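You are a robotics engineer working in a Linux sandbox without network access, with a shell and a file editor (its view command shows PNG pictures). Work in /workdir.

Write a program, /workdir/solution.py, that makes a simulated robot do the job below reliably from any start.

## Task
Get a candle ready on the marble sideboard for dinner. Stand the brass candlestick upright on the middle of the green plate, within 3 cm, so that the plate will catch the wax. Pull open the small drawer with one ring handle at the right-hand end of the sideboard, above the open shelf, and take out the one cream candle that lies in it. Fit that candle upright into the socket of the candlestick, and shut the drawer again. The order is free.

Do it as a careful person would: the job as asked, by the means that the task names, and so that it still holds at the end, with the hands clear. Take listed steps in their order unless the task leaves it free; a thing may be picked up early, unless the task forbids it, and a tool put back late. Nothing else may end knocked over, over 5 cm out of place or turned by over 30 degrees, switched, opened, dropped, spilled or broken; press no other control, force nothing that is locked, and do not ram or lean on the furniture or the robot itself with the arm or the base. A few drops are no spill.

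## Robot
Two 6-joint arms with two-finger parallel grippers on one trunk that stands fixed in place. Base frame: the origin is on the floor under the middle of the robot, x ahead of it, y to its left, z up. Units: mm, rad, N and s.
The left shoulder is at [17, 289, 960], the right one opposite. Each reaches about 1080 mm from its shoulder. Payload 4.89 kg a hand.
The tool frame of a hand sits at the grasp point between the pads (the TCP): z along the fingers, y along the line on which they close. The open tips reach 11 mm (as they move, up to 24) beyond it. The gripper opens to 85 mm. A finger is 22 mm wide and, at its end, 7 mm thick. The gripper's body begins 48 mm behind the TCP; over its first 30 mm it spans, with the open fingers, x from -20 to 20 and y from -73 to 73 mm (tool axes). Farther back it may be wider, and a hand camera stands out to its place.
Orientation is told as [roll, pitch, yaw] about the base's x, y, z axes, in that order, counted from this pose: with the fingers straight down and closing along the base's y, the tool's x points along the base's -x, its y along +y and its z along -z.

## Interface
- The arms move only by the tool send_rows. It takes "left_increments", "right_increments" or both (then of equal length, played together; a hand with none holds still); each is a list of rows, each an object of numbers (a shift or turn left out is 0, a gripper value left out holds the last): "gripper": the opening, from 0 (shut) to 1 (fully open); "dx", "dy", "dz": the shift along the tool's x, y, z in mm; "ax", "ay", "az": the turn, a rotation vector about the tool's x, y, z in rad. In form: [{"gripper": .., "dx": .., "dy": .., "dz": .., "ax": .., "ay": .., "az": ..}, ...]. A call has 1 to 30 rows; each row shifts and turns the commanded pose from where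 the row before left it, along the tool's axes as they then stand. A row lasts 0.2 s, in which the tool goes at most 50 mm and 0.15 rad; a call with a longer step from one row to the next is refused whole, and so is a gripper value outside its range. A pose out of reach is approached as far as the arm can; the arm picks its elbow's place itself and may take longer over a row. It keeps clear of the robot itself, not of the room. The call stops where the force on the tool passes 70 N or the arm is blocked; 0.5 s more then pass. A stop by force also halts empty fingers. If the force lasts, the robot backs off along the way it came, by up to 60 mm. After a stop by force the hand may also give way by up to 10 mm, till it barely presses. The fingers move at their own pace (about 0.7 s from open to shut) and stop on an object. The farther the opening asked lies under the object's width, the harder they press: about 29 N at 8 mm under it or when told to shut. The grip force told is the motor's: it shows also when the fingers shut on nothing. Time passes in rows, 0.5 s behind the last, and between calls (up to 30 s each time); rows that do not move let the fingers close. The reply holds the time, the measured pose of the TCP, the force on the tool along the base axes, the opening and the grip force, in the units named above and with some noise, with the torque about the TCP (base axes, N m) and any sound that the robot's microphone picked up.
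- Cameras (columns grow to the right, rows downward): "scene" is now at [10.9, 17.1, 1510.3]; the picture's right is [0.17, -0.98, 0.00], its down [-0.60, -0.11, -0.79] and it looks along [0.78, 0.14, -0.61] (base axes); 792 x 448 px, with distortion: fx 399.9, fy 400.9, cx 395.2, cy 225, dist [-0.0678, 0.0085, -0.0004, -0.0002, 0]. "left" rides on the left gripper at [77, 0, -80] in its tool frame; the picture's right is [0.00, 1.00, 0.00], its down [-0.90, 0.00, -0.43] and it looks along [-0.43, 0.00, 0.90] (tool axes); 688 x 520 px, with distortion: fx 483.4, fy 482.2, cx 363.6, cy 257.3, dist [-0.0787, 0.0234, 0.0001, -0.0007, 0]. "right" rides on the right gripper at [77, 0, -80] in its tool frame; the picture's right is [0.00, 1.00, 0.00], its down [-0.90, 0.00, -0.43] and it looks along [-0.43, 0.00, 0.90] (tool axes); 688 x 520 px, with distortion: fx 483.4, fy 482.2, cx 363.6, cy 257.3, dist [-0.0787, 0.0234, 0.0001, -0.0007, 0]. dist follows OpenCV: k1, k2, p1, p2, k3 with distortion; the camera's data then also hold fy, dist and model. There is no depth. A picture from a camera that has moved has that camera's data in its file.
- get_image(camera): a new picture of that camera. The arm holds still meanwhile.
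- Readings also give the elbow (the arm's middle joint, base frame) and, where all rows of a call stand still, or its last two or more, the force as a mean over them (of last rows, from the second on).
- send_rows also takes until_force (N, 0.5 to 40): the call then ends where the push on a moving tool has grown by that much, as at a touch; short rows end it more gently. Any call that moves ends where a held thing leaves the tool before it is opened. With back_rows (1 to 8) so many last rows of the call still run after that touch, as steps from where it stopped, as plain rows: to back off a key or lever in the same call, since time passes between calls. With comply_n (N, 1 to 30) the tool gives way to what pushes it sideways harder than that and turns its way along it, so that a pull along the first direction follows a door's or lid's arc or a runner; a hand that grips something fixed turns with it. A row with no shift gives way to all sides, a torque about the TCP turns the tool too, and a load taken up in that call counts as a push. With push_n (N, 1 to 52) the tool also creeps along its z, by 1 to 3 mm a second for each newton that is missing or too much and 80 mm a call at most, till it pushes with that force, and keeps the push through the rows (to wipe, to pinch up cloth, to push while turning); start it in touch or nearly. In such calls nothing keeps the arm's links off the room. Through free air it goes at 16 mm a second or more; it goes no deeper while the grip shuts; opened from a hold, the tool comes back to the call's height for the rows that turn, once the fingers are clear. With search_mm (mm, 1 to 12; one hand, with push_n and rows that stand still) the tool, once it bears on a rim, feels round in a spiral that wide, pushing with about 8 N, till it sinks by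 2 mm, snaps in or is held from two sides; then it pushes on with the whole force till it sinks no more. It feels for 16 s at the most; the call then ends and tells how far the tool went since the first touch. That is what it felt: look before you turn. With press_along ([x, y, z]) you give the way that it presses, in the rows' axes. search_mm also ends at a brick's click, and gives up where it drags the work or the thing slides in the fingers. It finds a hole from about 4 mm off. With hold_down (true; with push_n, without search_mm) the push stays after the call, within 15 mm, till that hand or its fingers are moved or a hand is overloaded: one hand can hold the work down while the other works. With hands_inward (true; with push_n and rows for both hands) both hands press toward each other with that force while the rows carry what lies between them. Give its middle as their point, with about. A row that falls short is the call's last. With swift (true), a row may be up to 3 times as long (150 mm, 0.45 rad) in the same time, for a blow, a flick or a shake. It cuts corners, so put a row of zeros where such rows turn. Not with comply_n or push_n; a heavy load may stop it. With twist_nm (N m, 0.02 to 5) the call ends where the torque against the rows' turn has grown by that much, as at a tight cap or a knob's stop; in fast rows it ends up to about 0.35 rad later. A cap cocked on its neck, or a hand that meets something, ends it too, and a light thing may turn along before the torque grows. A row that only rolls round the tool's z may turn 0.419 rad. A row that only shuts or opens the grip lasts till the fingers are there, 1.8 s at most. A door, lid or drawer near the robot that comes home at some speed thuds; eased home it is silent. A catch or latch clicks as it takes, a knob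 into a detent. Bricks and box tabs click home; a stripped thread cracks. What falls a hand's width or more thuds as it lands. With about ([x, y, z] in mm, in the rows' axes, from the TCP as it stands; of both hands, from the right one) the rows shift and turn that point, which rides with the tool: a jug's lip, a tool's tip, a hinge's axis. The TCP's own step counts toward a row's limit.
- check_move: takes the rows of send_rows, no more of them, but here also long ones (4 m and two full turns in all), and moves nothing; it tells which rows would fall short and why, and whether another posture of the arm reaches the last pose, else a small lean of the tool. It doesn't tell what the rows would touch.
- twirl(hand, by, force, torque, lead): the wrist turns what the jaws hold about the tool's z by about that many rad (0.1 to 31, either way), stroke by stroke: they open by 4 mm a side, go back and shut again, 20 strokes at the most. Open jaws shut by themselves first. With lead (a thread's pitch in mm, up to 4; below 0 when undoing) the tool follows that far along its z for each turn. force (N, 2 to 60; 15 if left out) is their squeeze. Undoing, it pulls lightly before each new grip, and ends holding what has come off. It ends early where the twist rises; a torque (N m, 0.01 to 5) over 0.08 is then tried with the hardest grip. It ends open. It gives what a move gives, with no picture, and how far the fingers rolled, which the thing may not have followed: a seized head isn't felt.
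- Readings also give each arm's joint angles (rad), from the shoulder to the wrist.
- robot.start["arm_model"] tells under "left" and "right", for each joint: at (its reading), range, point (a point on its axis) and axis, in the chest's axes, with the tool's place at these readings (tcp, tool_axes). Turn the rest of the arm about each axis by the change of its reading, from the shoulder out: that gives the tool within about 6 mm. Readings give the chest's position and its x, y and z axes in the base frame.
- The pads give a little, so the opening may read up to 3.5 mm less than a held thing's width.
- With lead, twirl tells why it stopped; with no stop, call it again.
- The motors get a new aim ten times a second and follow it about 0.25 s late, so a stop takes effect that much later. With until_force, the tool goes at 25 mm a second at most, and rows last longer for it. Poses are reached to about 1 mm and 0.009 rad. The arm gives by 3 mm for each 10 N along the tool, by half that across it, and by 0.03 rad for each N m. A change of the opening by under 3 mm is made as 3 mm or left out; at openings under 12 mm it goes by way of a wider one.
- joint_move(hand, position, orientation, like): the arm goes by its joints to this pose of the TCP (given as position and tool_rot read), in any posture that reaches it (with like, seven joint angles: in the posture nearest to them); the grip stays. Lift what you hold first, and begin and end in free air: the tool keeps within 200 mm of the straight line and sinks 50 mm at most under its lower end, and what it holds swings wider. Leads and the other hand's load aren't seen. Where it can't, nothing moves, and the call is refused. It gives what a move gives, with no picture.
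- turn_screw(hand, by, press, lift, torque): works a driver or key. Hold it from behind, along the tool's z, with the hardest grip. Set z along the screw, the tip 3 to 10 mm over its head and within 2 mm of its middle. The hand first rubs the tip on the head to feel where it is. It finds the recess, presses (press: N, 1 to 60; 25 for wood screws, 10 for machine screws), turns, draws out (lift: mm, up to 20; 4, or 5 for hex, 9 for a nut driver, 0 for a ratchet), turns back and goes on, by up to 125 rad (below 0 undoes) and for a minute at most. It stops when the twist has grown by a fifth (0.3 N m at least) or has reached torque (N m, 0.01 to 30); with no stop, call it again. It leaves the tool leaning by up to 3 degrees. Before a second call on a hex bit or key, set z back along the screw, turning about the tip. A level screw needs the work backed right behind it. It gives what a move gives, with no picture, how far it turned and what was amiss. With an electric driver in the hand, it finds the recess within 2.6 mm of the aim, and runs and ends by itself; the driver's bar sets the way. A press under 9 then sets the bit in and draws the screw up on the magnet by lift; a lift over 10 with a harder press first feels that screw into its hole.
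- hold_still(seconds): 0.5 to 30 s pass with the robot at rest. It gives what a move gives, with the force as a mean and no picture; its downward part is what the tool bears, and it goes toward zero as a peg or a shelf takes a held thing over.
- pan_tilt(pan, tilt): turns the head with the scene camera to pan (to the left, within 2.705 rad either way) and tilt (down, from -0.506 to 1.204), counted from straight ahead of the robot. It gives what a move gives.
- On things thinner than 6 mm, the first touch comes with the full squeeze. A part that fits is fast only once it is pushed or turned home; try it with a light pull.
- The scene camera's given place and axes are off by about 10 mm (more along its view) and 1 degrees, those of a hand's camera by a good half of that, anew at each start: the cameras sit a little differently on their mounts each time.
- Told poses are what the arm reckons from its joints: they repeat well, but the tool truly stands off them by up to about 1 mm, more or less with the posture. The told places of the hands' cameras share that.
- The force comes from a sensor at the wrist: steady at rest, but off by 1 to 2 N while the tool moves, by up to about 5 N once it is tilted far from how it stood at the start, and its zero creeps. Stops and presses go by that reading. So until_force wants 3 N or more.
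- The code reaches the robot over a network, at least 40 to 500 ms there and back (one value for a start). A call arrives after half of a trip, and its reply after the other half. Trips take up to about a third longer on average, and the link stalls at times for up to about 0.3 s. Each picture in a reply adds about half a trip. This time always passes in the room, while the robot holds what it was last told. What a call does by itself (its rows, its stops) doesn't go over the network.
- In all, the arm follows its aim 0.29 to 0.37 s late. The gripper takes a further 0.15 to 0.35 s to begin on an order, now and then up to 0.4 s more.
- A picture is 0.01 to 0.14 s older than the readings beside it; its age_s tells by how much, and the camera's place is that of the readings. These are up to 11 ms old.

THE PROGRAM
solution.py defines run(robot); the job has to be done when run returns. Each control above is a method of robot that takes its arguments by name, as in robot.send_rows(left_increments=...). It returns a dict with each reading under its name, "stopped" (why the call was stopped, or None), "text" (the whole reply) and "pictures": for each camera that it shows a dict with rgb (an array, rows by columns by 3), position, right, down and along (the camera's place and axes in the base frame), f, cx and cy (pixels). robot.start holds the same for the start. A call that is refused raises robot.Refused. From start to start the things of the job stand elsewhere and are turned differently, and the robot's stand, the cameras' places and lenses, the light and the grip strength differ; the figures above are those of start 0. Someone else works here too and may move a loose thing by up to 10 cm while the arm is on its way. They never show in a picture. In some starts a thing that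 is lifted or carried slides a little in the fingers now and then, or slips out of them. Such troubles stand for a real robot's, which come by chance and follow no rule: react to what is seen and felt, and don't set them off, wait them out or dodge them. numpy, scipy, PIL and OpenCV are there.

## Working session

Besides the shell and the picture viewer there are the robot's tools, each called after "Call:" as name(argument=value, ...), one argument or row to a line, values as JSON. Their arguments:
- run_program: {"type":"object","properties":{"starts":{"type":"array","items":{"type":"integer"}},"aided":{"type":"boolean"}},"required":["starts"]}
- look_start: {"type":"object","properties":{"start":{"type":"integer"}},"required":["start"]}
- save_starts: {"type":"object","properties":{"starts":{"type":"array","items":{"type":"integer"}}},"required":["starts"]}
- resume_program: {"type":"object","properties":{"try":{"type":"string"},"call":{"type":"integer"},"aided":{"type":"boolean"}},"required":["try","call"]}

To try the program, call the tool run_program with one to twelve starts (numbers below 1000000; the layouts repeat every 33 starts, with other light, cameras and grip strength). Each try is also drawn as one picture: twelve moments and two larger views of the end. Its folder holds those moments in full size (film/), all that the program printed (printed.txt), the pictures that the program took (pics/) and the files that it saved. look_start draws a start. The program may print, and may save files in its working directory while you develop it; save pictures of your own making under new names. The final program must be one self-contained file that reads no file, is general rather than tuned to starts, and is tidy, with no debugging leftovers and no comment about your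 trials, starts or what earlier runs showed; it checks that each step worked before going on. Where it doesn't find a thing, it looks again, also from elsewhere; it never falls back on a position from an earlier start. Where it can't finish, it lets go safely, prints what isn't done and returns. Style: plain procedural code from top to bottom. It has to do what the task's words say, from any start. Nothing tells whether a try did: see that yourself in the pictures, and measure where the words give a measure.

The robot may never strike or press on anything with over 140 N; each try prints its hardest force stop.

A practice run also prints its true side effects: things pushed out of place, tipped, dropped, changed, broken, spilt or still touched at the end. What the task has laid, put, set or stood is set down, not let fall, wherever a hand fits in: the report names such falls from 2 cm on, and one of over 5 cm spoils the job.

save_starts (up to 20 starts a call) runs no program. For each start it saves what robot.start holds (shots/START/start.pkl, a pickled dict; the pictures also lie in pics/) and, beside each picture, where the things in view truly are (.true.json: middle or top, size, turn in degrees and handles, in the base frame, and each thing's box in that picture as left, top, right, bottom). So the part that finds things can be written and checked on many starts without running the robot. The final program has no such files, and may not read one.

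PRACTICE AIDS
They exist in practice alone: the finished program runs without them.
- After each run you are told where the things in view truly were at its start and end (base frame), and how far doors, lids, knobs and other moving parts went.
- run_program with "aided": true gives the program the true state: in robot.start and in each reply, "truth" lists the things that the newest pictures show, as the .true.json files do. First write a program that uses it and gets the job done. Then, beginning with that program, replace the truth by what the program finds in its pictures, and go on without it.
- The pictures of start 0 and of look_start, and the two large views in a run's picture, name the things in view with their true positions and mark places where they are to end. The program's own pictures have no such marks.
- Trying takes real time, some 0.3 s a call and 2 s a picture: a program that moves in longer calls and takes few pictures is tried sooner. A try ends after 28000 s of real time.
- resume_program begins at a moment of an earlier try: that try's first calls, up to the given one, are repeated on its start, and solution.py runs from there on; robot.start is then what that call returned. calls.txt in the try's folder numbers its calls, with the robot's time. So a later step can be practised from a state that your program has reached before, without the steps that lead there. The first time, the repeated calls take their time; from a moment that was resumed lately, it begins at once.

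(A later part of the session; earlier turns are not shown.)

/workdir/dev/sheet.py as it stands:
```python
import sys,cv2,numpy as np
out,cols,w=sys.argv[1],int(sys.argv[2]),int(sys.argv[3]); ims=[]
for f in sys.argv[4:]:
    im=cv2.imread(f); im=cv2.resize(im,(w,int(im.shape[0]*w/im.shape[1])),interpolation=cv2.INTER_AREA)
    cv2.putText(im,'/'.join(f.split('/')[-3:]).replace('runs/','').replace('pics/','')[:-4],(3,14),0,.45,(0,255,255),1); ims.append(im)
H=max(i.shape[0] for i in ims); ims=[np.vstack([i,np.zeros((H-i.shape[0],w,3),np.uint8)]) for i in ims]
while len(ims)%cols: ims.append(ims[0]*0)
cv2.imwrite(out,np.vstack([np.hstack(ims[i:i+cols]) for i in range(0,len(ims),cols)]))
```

```bash
cd /workdir/runs; for s in 15 1 4 5 7 21; do echo == $s; grep -B5 -A3 search_mm 009_start$s/log.txt | cut -c1-520 | grep -v PIC; grep "# view\|# no view" 009_start$s/log.txt | tr '\n' ';'; echo; done
```

```text
== 15
79 job>shift>move t147 l [736.6, 618.6, 1257.6] F[-1.4, -3.8, -3.3] M[0.43, -0.29, 0.12] op23.6/31.9  
80 job>rest t148 l [736.6, 618.5, 1257.7] F[-1.1, -4.1, -3.2] M[0.44, -0.28, 0.18] op23.6/31.9 {'seconds': 0.5} left_mean force: [-1.29, -3.96, -3.38] right_mean force: [-1.13, 0.36, -0.59]
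81 job>shift>move t151 l [736.2, 618.0, 1244.0] F[-0.8, -4.0, -1.5] M[0.45, -0.29, 0.22] op23.6/31.9 {'until_force': 4} stopped in row 10 (left hand): the force on the tool changed by as much as was asked; the commanded pose now lies on the row's line, as far along as the tool got
82 job>rest t152 l [736.3, 617.9, 1244.0] F[-1.1, -3.5, -1.7] M[0.43, -0.28, 0.15] op23.6/31.5 {'seconds': 0.5} left_mean force: [-1.0, -3.84, -1.38] right_mean force: [-1.13, 0.35, -0.57]
84 job t170 l [739.8, 614.6, 1243.4] F[-2.2, 0.4, 6.3] M[0.97, -0.28, 0.09] op23.6/31.7 {'push_n': 10, 'search_mm': 5, 'press_along': [-0.9659258262890682, 0.0, 0.25881904510252074]} left_mean force: [-1.07, -3.46, 4.49] right_mean force: [-1.12, 0.42, -0.59] the left tool went since the first touch: [3.7, -2.9, -0.6]
86 job>set_fingers t173 l [739.8, 614.5, 1243.4] F[-1.3, -3.5, -2.0] M[0.45, -0.3, 0.09] op85.2/0.0  left_mean force: [-1.24, -3.41, -1.97] right_mean force: [-1.16, 0.42, -0.6] heard: thud
87 job>shift>move t174 l [654.6, 523.0, 1275.8] F[-0.9, -3.4, -1.9] M[0.43, -0.27, 0.12] op85.2/0.1  
   # view right 400 30 45.0;   # view left 300 75 45.0;   # view left 320 50 17.01;   # view right 460 10 82.59;   # no view right;
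== 1
65 job>shift>move t140 r [845.1, 56.4, 1257.2] F[-0.5, 1.2, -0.6] M[-0.15, 0.01, -0.1] op23.4/34.8  
66 job>rest t142 r [845.1, 56.4, 1257.0] F[-0.5, 1.5, -0.7] M[-0.15, 0.0, -0.11] op23.4/34.2 {'seconds': 0.5} left_mean force: [0.5, -1.92, 0.1] right_mean force: [-0.46, 1.39, -0.75]
67 job>shift>move t145 r [844.7, 55.8, 1242.9] F[-0.5, 1.8, 0.9] M[-0.1, -0.03, -0.15] op23.4/35.3 {'until_force': 4} stopped in row 11 (right hand): the force on the tool changed by as much as was asked; the commanded pose now lies on the row's line, as far along as the tool got
68 job>rest t146 r [844.7, 56.1, 1243.0] F[-0.6, 1.8, 1.0] M[0.01, -0.01, -0.1] op23.4/34.3 {'seconds': 0.5} left_mean force: [0.5, -1.94, 0.08] right_mean force: [-0.72, 1.54, 0.88]
70 job t165 r [845.2, 50.6, 1242.6] F[-0.1, 3.1, 8.7] M[0.12, -0.13, -0.18] op23.4/34.8 {'push_n': 10, 'search_mm': 5, 'press_along': [-0.9659258262890682, 0.0, 0.25881904510252074]} left_mean force: [0.51, -1.96, 0.06] right_mean force: [-0.57, 1.92, 7.27] the right tool went since the first touch: [1.1, -5.5, -0.5]
72 job>set_fingers t168 r [845.1, 50.6, 1242.6] F[-0.6, 1.9, 0.6] M[-0.12, -0.02, -0.15] op85.0/0.2  left_mean force: [0.52, -1.94, 0.1] right_mean force: [-0.63, 1.99, 0.91] heard: thud
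73 job>shift>move t170 r [786.6, -60.0, 1273.2] F[0.0, 1.9, 1.0] M[-0.16, 0.03, -0.08] op85.0/0.1  
   # view right 300 60 -0.0;   # view left 300 60 -0.0;   # view left 320 50 -23.67;   # view left 250 10 -58.05;   # view left 250 10 2.11;
== 4
65 job>shift>move t122 r [907.0, -113.2, 1260.2] F[-0.2, 2.5, 0.1] M[-0.42, 0.29, -0.26] op23.6/38.3  
66 job>rest t124 r [906.8, -113.1, 1260.6] F[-0.6, 2.8, 0.3] M[-0.45, 0.3, -0.33] op23.6/37.7 {'seconds': 0.5} left_mean force: [-1.98, 1.01, -2.64] right_mean force: [-0.4, 2.68, 0.15]
67 job>shift>move t126 r [906.7, -113.0, 1246.0] F[-0.2, 2.7, 2.9] M[-0.44, 0.25, -0.28] op23.6/38.0 {'until_force': 4} stopped in row 10 (right hand): the force on the tool changed by as much as was asked; the commanded pose now lies on the row's line, as far along as the tool got
68 job>rest t127 r [906.6, -112.9, 1246.0] F[0.2, 2.7, 2.4] M[-0.45, 0.23, -0.28] op23.6/38.2 {'seconds': 0.5} left_mean force: [-1.95, 1.02, -2.65] right_mean force: [0.01, 2.67, 2.37]
70 job t145 r [903.9, -118.5, 1245.6] F[2.1, 2.7, 9.2] M[-0.33, -0.03, -0.28] op23.6/37.9 {'push_n': 10, 'search_mm': 5, 'press_along': [-0.9659258262890682, 0.0, 0.25881904510252074]} left_mean force: [-1.97, 1.0, -2.73] right_mean force: [-0.32, 2.87, 8.18] the right tool went since the first touch: [-2.0, -5.4, -0.3]
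72 job>set_fingers t147 r [903.9, -118.4, 1245.6] F[0.1, 2.6, 1.7] M[-0.4, 0.3, -0.24] op85.2/0.1  left_mean force: [-1.99, 0.98, -2.75] right_mean force: [0.2, 2.64, 1.8]
73 job>shift>move t149 r [825.2, -215.6, 1276.9] F[-0.1, 2.6, 1.8] M[-0.4, 0.31, -0.25] op85.2/0.0  
   # view right 300 60 -0.0;   # view left 300 60 -0.0;   # view left 320 35 -31.07;   # view left 250 10 -65.47;   # view left 250 10 -5.31;
== 5
79 job>shift>move t149 r [884.4, -163.9, 1257.7] F[-0.4, -1.2, -4.1] M[0.28, -0.21, 0.1] op23.6/20.9  
80 job>rest t150 r [884.5, -163.9, 1257.5] F[-0.6, -1.4, -4.0] M[0.27, -0.22, 0.09] op23.6/21.2 {'seconds': 0.5} left_mean force: [0.36, -3.94, 1.75] right_mean force: [-0.48, -1.37, -4.07]
81 job>shift>move t153 r [884.2, -163.9, 1246.7] F[0.2, -1.4, -2.0] M[0.32, -0.27, 0.11] op23.6/20.7 {'until_force': 4} stopped in row 8 (right hand): the force on the tool changed by as much as was asked; the commanded pose now lies on the row's line, as far along as the tool got
82 job>rest t154 r [884.2, -163.9, 1246.7] F[0.4, -1.5, -2.3] M[0.3, -0.25, 0.14] op23.6/21.2 {'seconds': 0.5} left_mean force: [0.34, -3.94, 1.75] right_mean force: [0.25, -1.38, -2.33]
84 job t172 r [887.0, -168.2, 1245.0] F[-0.8, 1.3, 4.1] M[0.82, -0.15, 0.14] op23.6/20.6 {'push_n': 10, 'search_mm': 5, 'press_along': [-0.9659258262890683, 0.0, 0.25881904510252074]} left_mean force: [0.36, -4.03, 1.75] right_mean force: [-0.45, -1.28, 3.43] the right tool went since the first touch: [2.9, -4.3, -1.8]
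86 job>set_fingers t175 r [886.9, -168.2, 1245.0] F[-0.1, -1.4, -2.7] M[0.32, -0.2, 0.16] op85.2/0.1  left_mean force: [0.36, -4.03, 1.76] right_mean force: [-0.14, -1.33, -2.71] heard: thud
87 job>shift>move t177 r [803.5, -261.5, 1277.1] F[-0.5, -0.7, -3.2] M[0.35, -0.27, 0.04] op85.2/0.0  
   # view right 300 60 -0.0;   # view left 300 45 -0.0;   # view left 320 35 -34.41;   # view left 250 10 -68.84;   # view left 250 10 -8.67;
== 7
65 job>shift>move t126 r [830.4, -105.0, 1257.6] F[-1.8, -0.9, -1.7] M[-0.01, -0.05, -0.14] op23.5/32.7  
66 job>rest t128 r [830.4, -105.0, 1257.6] F[-1.5, -0.8, -1.7] M[-0.02, -0.04, -0.11] op23.5/32.6 {'seconds': 0.5} left_mean force: [-0.58, 0.19, 1.42] right_mean force: [-1.66, -0.94, -1.69]
67 job>shift>move t130 r [830.4, -105.1, 1245.9] F[-1.1, -1.5, -0.8] M[0.14, -0.15, -0.03] op23.5/32.7 {'until_force': 4} stopped in row 9 (right hand): the force on the tool changed by as much as was asked; the commanded pose now lies on the row's line, as far along as the tool got
68 job>rest t131 r [830.3, -105.1, 1245.9] F[-0.7, -1.5, -1.0] M[0.14, -0.16, 0.0] op23.5/33.1 {'seconds': 0.5} left_mean force: [-0.55, 0.2, 1.43] right_mean force: [-0.74, -1.34, -1.08]
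70 job t149 r [834.5, -107.2, 1244.5] F[-2.4, 2.3, 4.9] M[0.46, -0.13, -0.17] op23.5/32.2 {'push_n': 10, 'search_mm': 5, 'press_along': [-0.9659258262890684, 0.0, 0.25881904510252074]} left_mean force: [-0.56, 0.21, 1.48] right_mean force: [-1.64, -0.82, 5.43] the right tool went since the first touch: [4.9, -2.3, -1.2]
72 job>set_fingers t151 r [834.5, -107.3, 1244.5] F[-2.0, -0.4, -1.2] M[0.08, -0.14, -0.2] op84.8/0.1  left_mean force: [-0.6, 0.23, 1.48] right_mean force: [-2.02, -0.39, -1.1] heard: thud
73 job>shift>move t153 r [759.4, -207.4, 1275.5] F[-1.9, -0.7, -0.9] M[0.05, -0.1, -0.16] op84.8/0.1  
   # view right 300 60 -0.0;   # view left 300 45 -0.0;   # view left 320 50 -33.14;   # view left 250 10 -67.57;   # view left 250 10 -7.41;
== 21
64 job>shift>move t124 l [677.1, 572.3, 1258.6] F[-0.1, -2.6, -1.9] M[0.12, -0.07, 0.19] op23.6/44.6  
65 job>rest t125 l [677.1, 572.3, 1258.6] F[-0.2, -2.5, -2.0] M[0.13, -0.07, 0.17] op23.6/43.7 {'seconds': 0.5} left_mean force: [-0.16, -2.57, -1.86] right_mean force: [-1.05, 1.68, -0.48]
66 job>shift>move t128 l [676.7, 572.4, 1244.7] F[0.4, -2.2, 0.3] M[0.12, -0.06, 0.19] op23.6/43.5 {'until_force': 4} stopped in row 10 (left hand): the force on the tool changed by as much as was asked; the commanded pose now lies on the row's line, as far along as the tool got
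67 job>rest t129 l [676.7, 572.5, 1244.8] F[0.3, -2.1, -0.1] M[0.13, -0.06, 0.17] op23.6/44.1 {'seconds': 0.5} left_mean force: [0.42, -2.04, 0.03] right_mean force: [-1.08, 1.67, -0.44]
69 job t140 l [678.1, 569.4, 1212.6] F[-0.5, -2.8, 0.9] M[0.13, 0.0, 0.22] op23.6/43.6 {'push_n': 10, 'search_mm': 5, 'press_along': [-0.9659258262890683, 0.0, 0.25881904510252074]} left_mean force: [-0.09, -2.53, 4.67] right_mean force: [-1.1, 1.7, -0.46] the left tool went since the first touch: [1.8, -2.6, -32.1] stopped in row 3 (left hand): it sank and bears again, or is held from two sides; the commanded pose is now the measured one
71 job>set_fingers t142 l [678.1, 569.5, 1212.6] F[0.1, -2.4, -0.1] M[0.11, -0.04, 0.19] op85.2/0.0  left_mean force: [0.09, -2.57, 0.14] right_mean force: [-1.18, 1.82, -0.61]
72 job>shift>move t143 l [588.8, 482.1, 1246.1] F[0.3, -2.2, -1.2] M[0.2, -0.11, 0.18] op85.2/0.0  
   # view right 300 30 45.0;   # view left 300 45 45.0;   # view left 320 50 14.32;   # view right 400 10 92.25;   # no view right;
```

```bash
cd /workdir/runs; python3 ../dev/sheet.py ../dev/s.png 5 380 $(for s in 15 1 4 5 7 21; do ls 009_start$s/pics/*.png | tail -7 | head -5; done)
```

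```text
(no output)
```

View /workdir/dev/s.png

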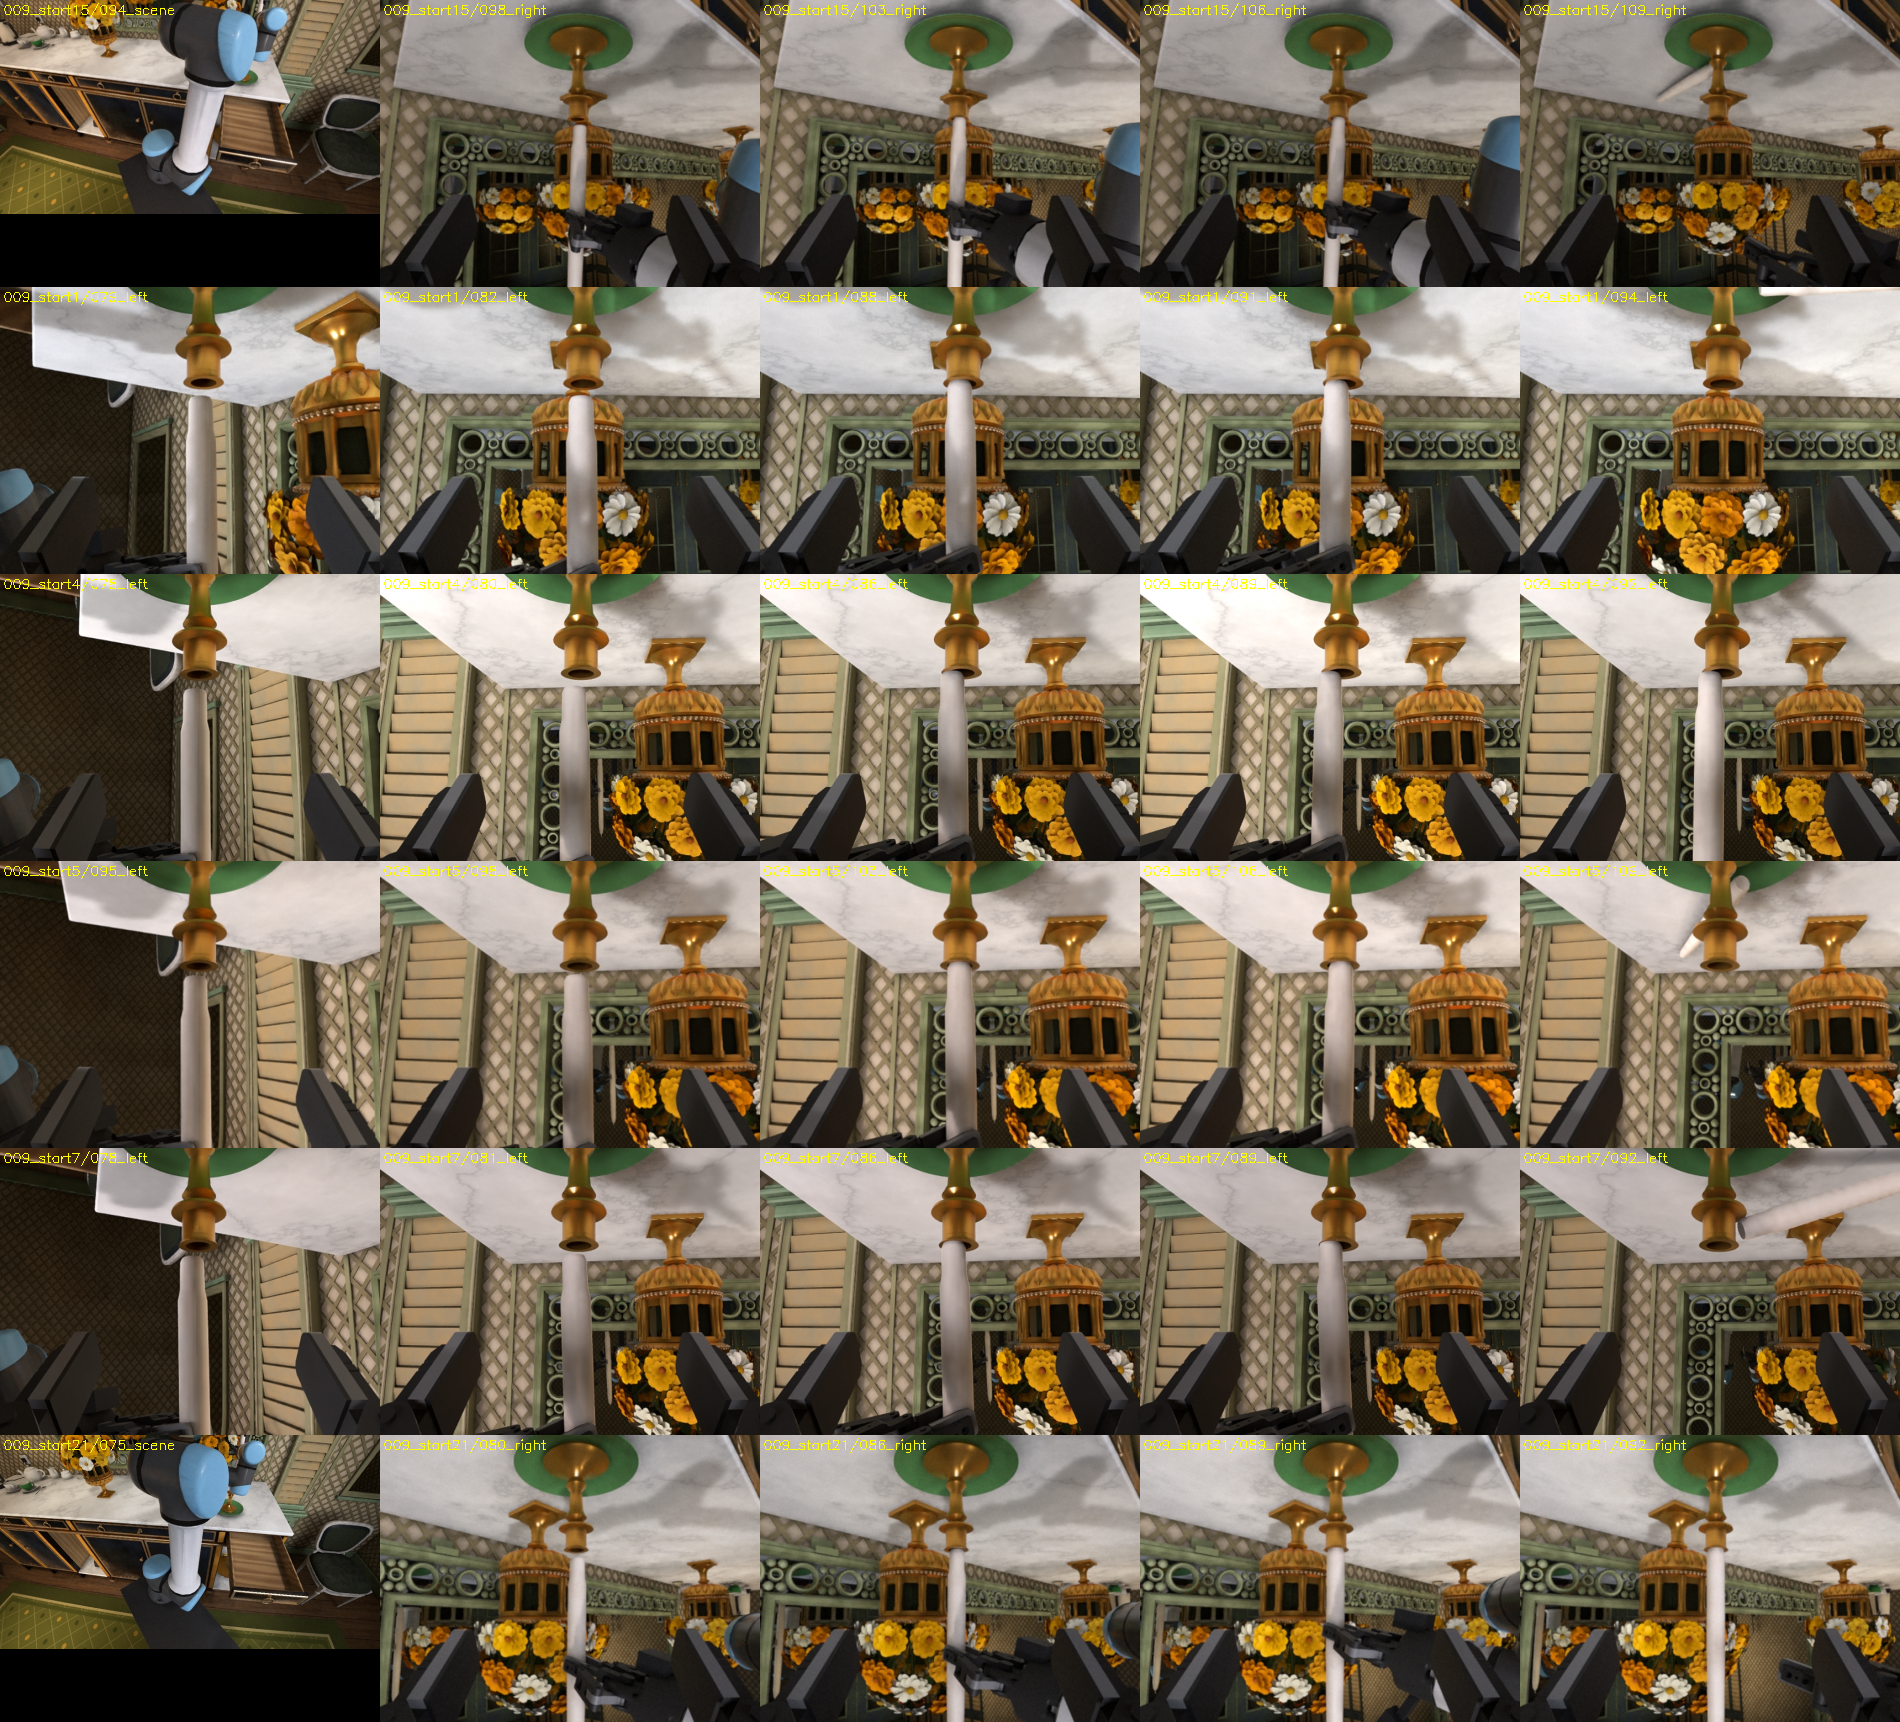

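```bash
cd /workdir/runs; python3 ../dev/sheet.py ../dev/s.png 5 380 $(for s in 15 5; do ls 009_start$s/pics/*.png | tail -n +4 | head -15; done)
```

```text
(no output)
```

View /workdir/dev/s.png

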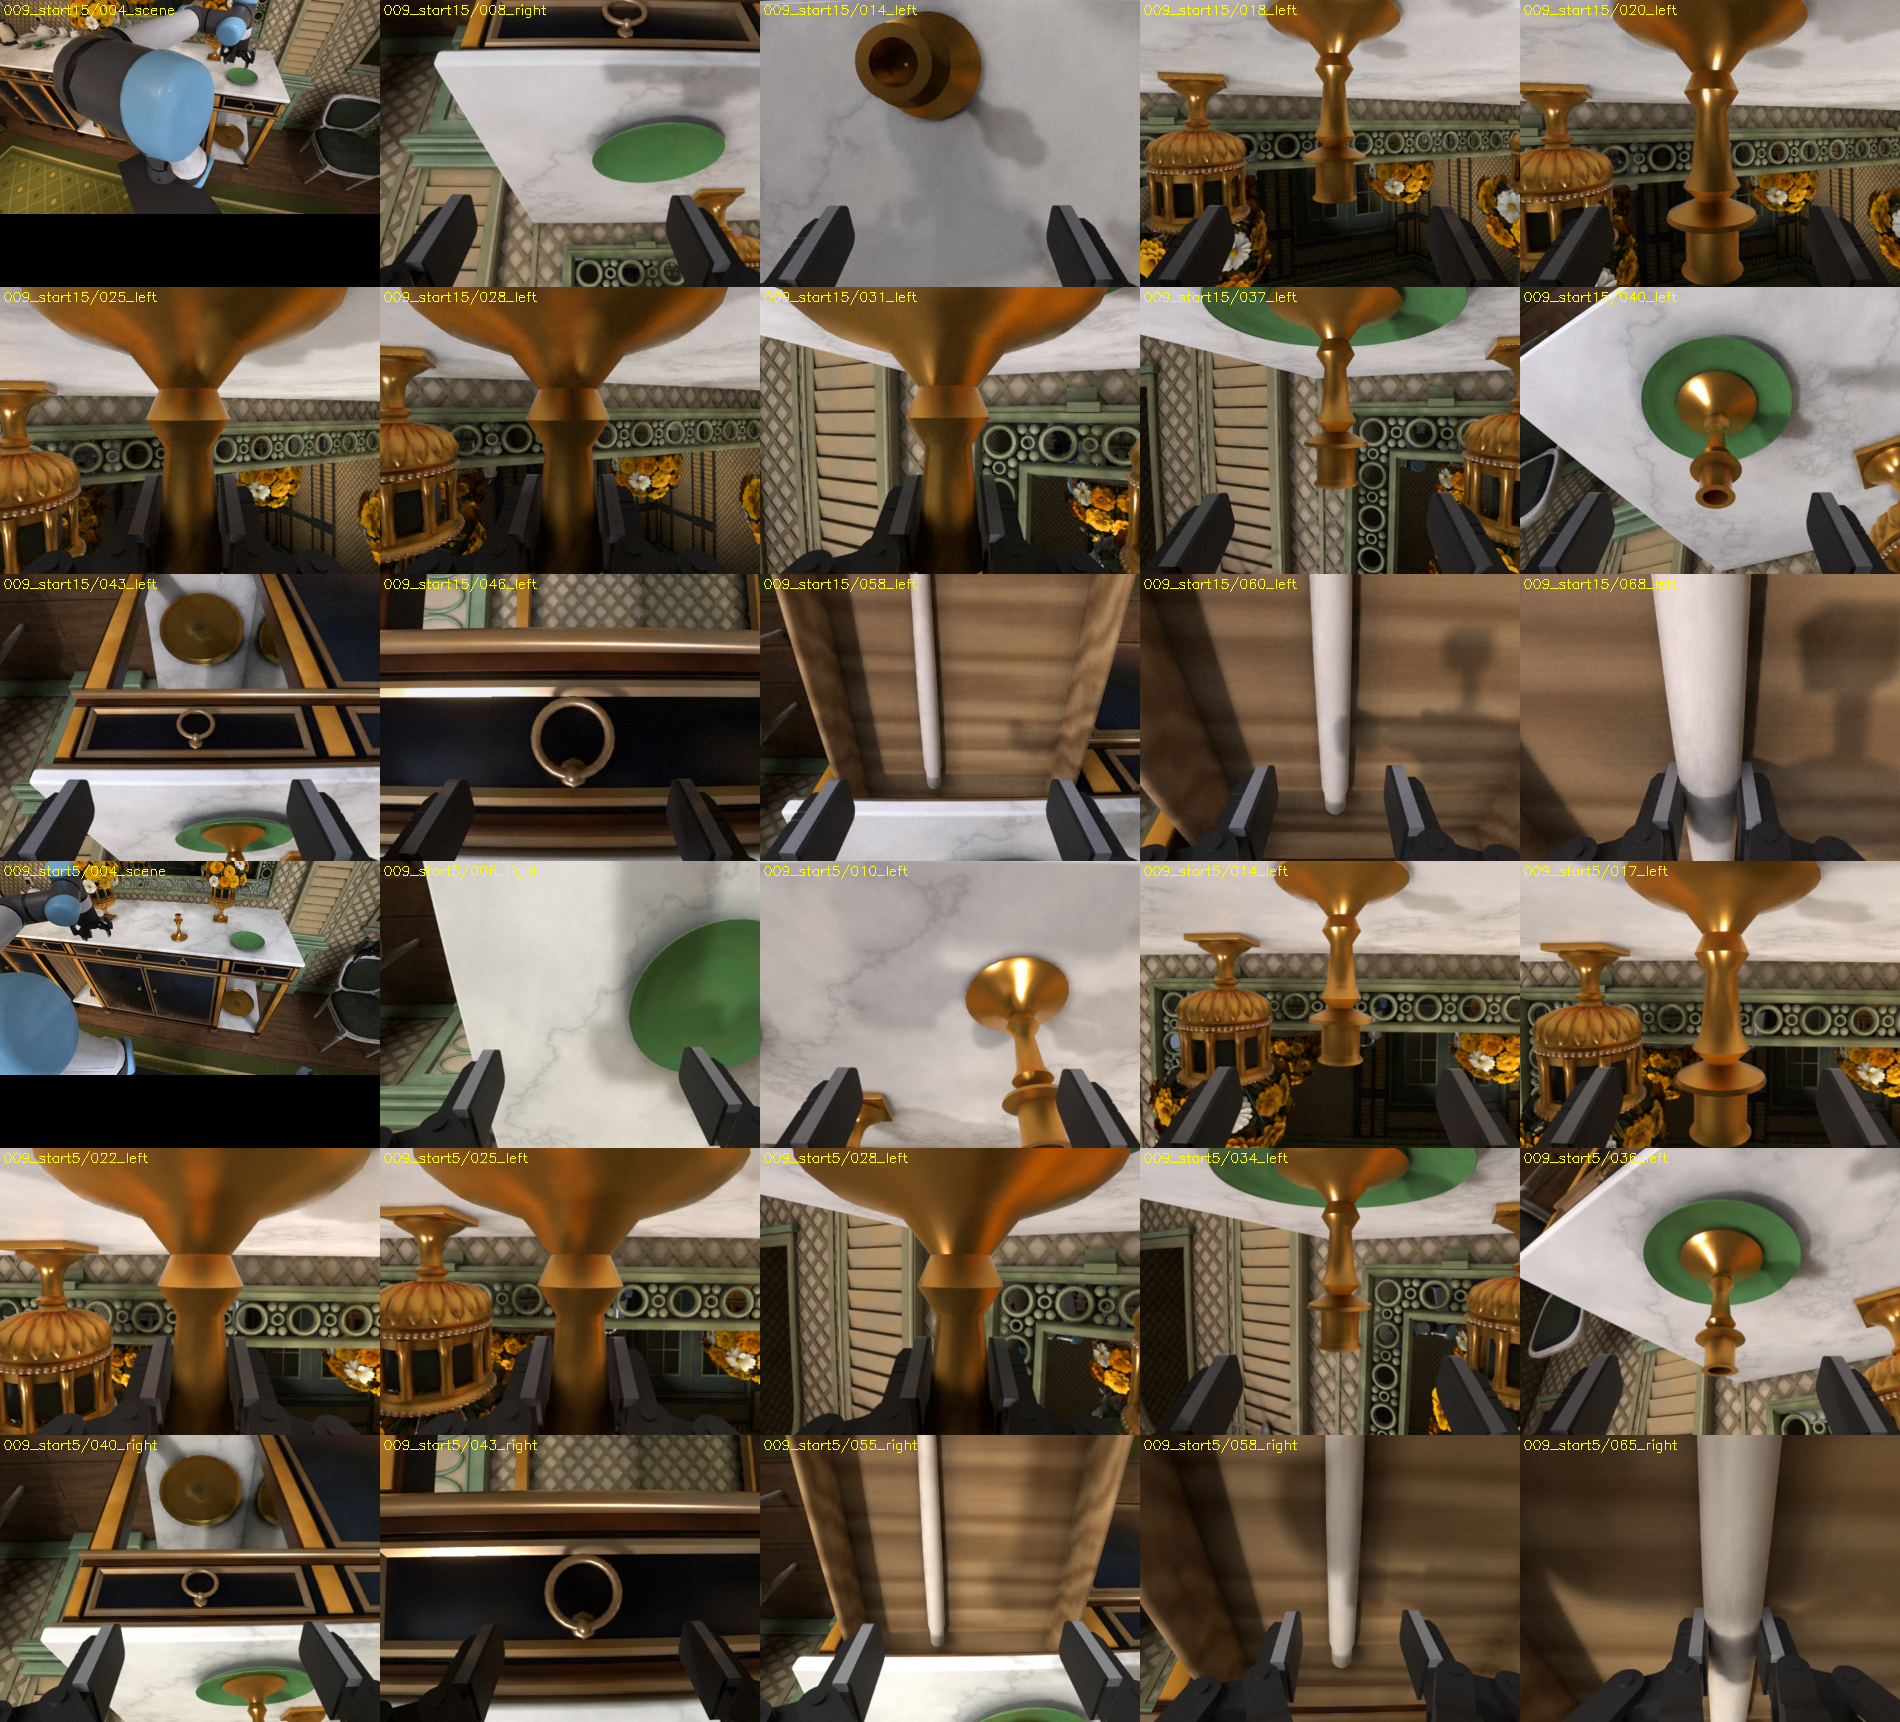

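```bash
cd /workdir/dev; cat > data.py <<'EOF'
import pickle, glob, os, re, json
from PIL import Image
def load_run(d):
    d=d if d.startswith('/') else '/workdir/runs/'+d
    ps=sorted(glob.glob(d+'/p[0-9]*.pkl')); fs=[f for f in sorted(glob.glob(d+'/pics/*.png')) if not os.path.basename(f).startswith('000_')]; out=[]
    for p,f in zip(ps,fs):
        r=pickle.load(open(p,'rb')); assert f.endswith(r['camera']+'.png'),(p,f)
        r['pic']['rgb']=np.array(Image.open(f).convert('RGB')); r['file']=f; r['n']=int(os.path.basename(p)[1:-4])
        r['T']={x['name']+('' if 'centre' in x else ' top'):x for x in r.get('truth',[])}; out.append(r)
    return out
np.set_printoptions(precision=2,suppress=True,linewidth=200)
EOF
cat > t4.py <<'EOF'
exec(open('p1_motion.py').read()); exec(open('vis.py').read()); exec(open('data.py').read())
R=load_run('009_start15'); print([(i,r['who'],r['camera']) for i,r in enumerate(R)][:6]); print({k:v for k,v in R[2]['pic'].items() if k!='rgb'})
im=R[2]['pic']['rgb']; g=((im/255.)**.5*255).astype(np.uint8)
a=cv2.resize(g[350:520,20:220],None,fx=4.5,fy=4.5,interpolation=cv2.INTER_CUBIC); b=cv2.resize(g[350:520,488:688],None,fx=4.5,fy=4.5,interpolation=cv2.INTER_CUBIC)
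cv2.imwrite('s.png',np.hstack([a,b])[:,:,::-1])
EOF
python3 t4.py
```

```text
[(0, 'job>snap', 'scene'), (1, 'job>view_from>snap', 'right'), (2, 'job>view_from>snap', 'left'), (3, 'job>carry>snap', 'left'), (4, 'job>carry>snap', 'left'), (5, 'job>carry>snap', 'left')]
{'position': array([ 402.9,  834.7, 1219.1]), 'right': array([-0.7 ,  0.71, -0.  ]), 'down': array([0.69, 0.68, 0.26]), 'along': array([ 0.19,  0.18, -0.97]), 'f': 483.4, 'cx': 363.6, 'cy': 257.3, 'fy': 482.2, 'dist': array([-0.08,  0.02,  0.  , -0.  ,  0.  ]), 'model': 'radial', 'age_s': 0.037}
```

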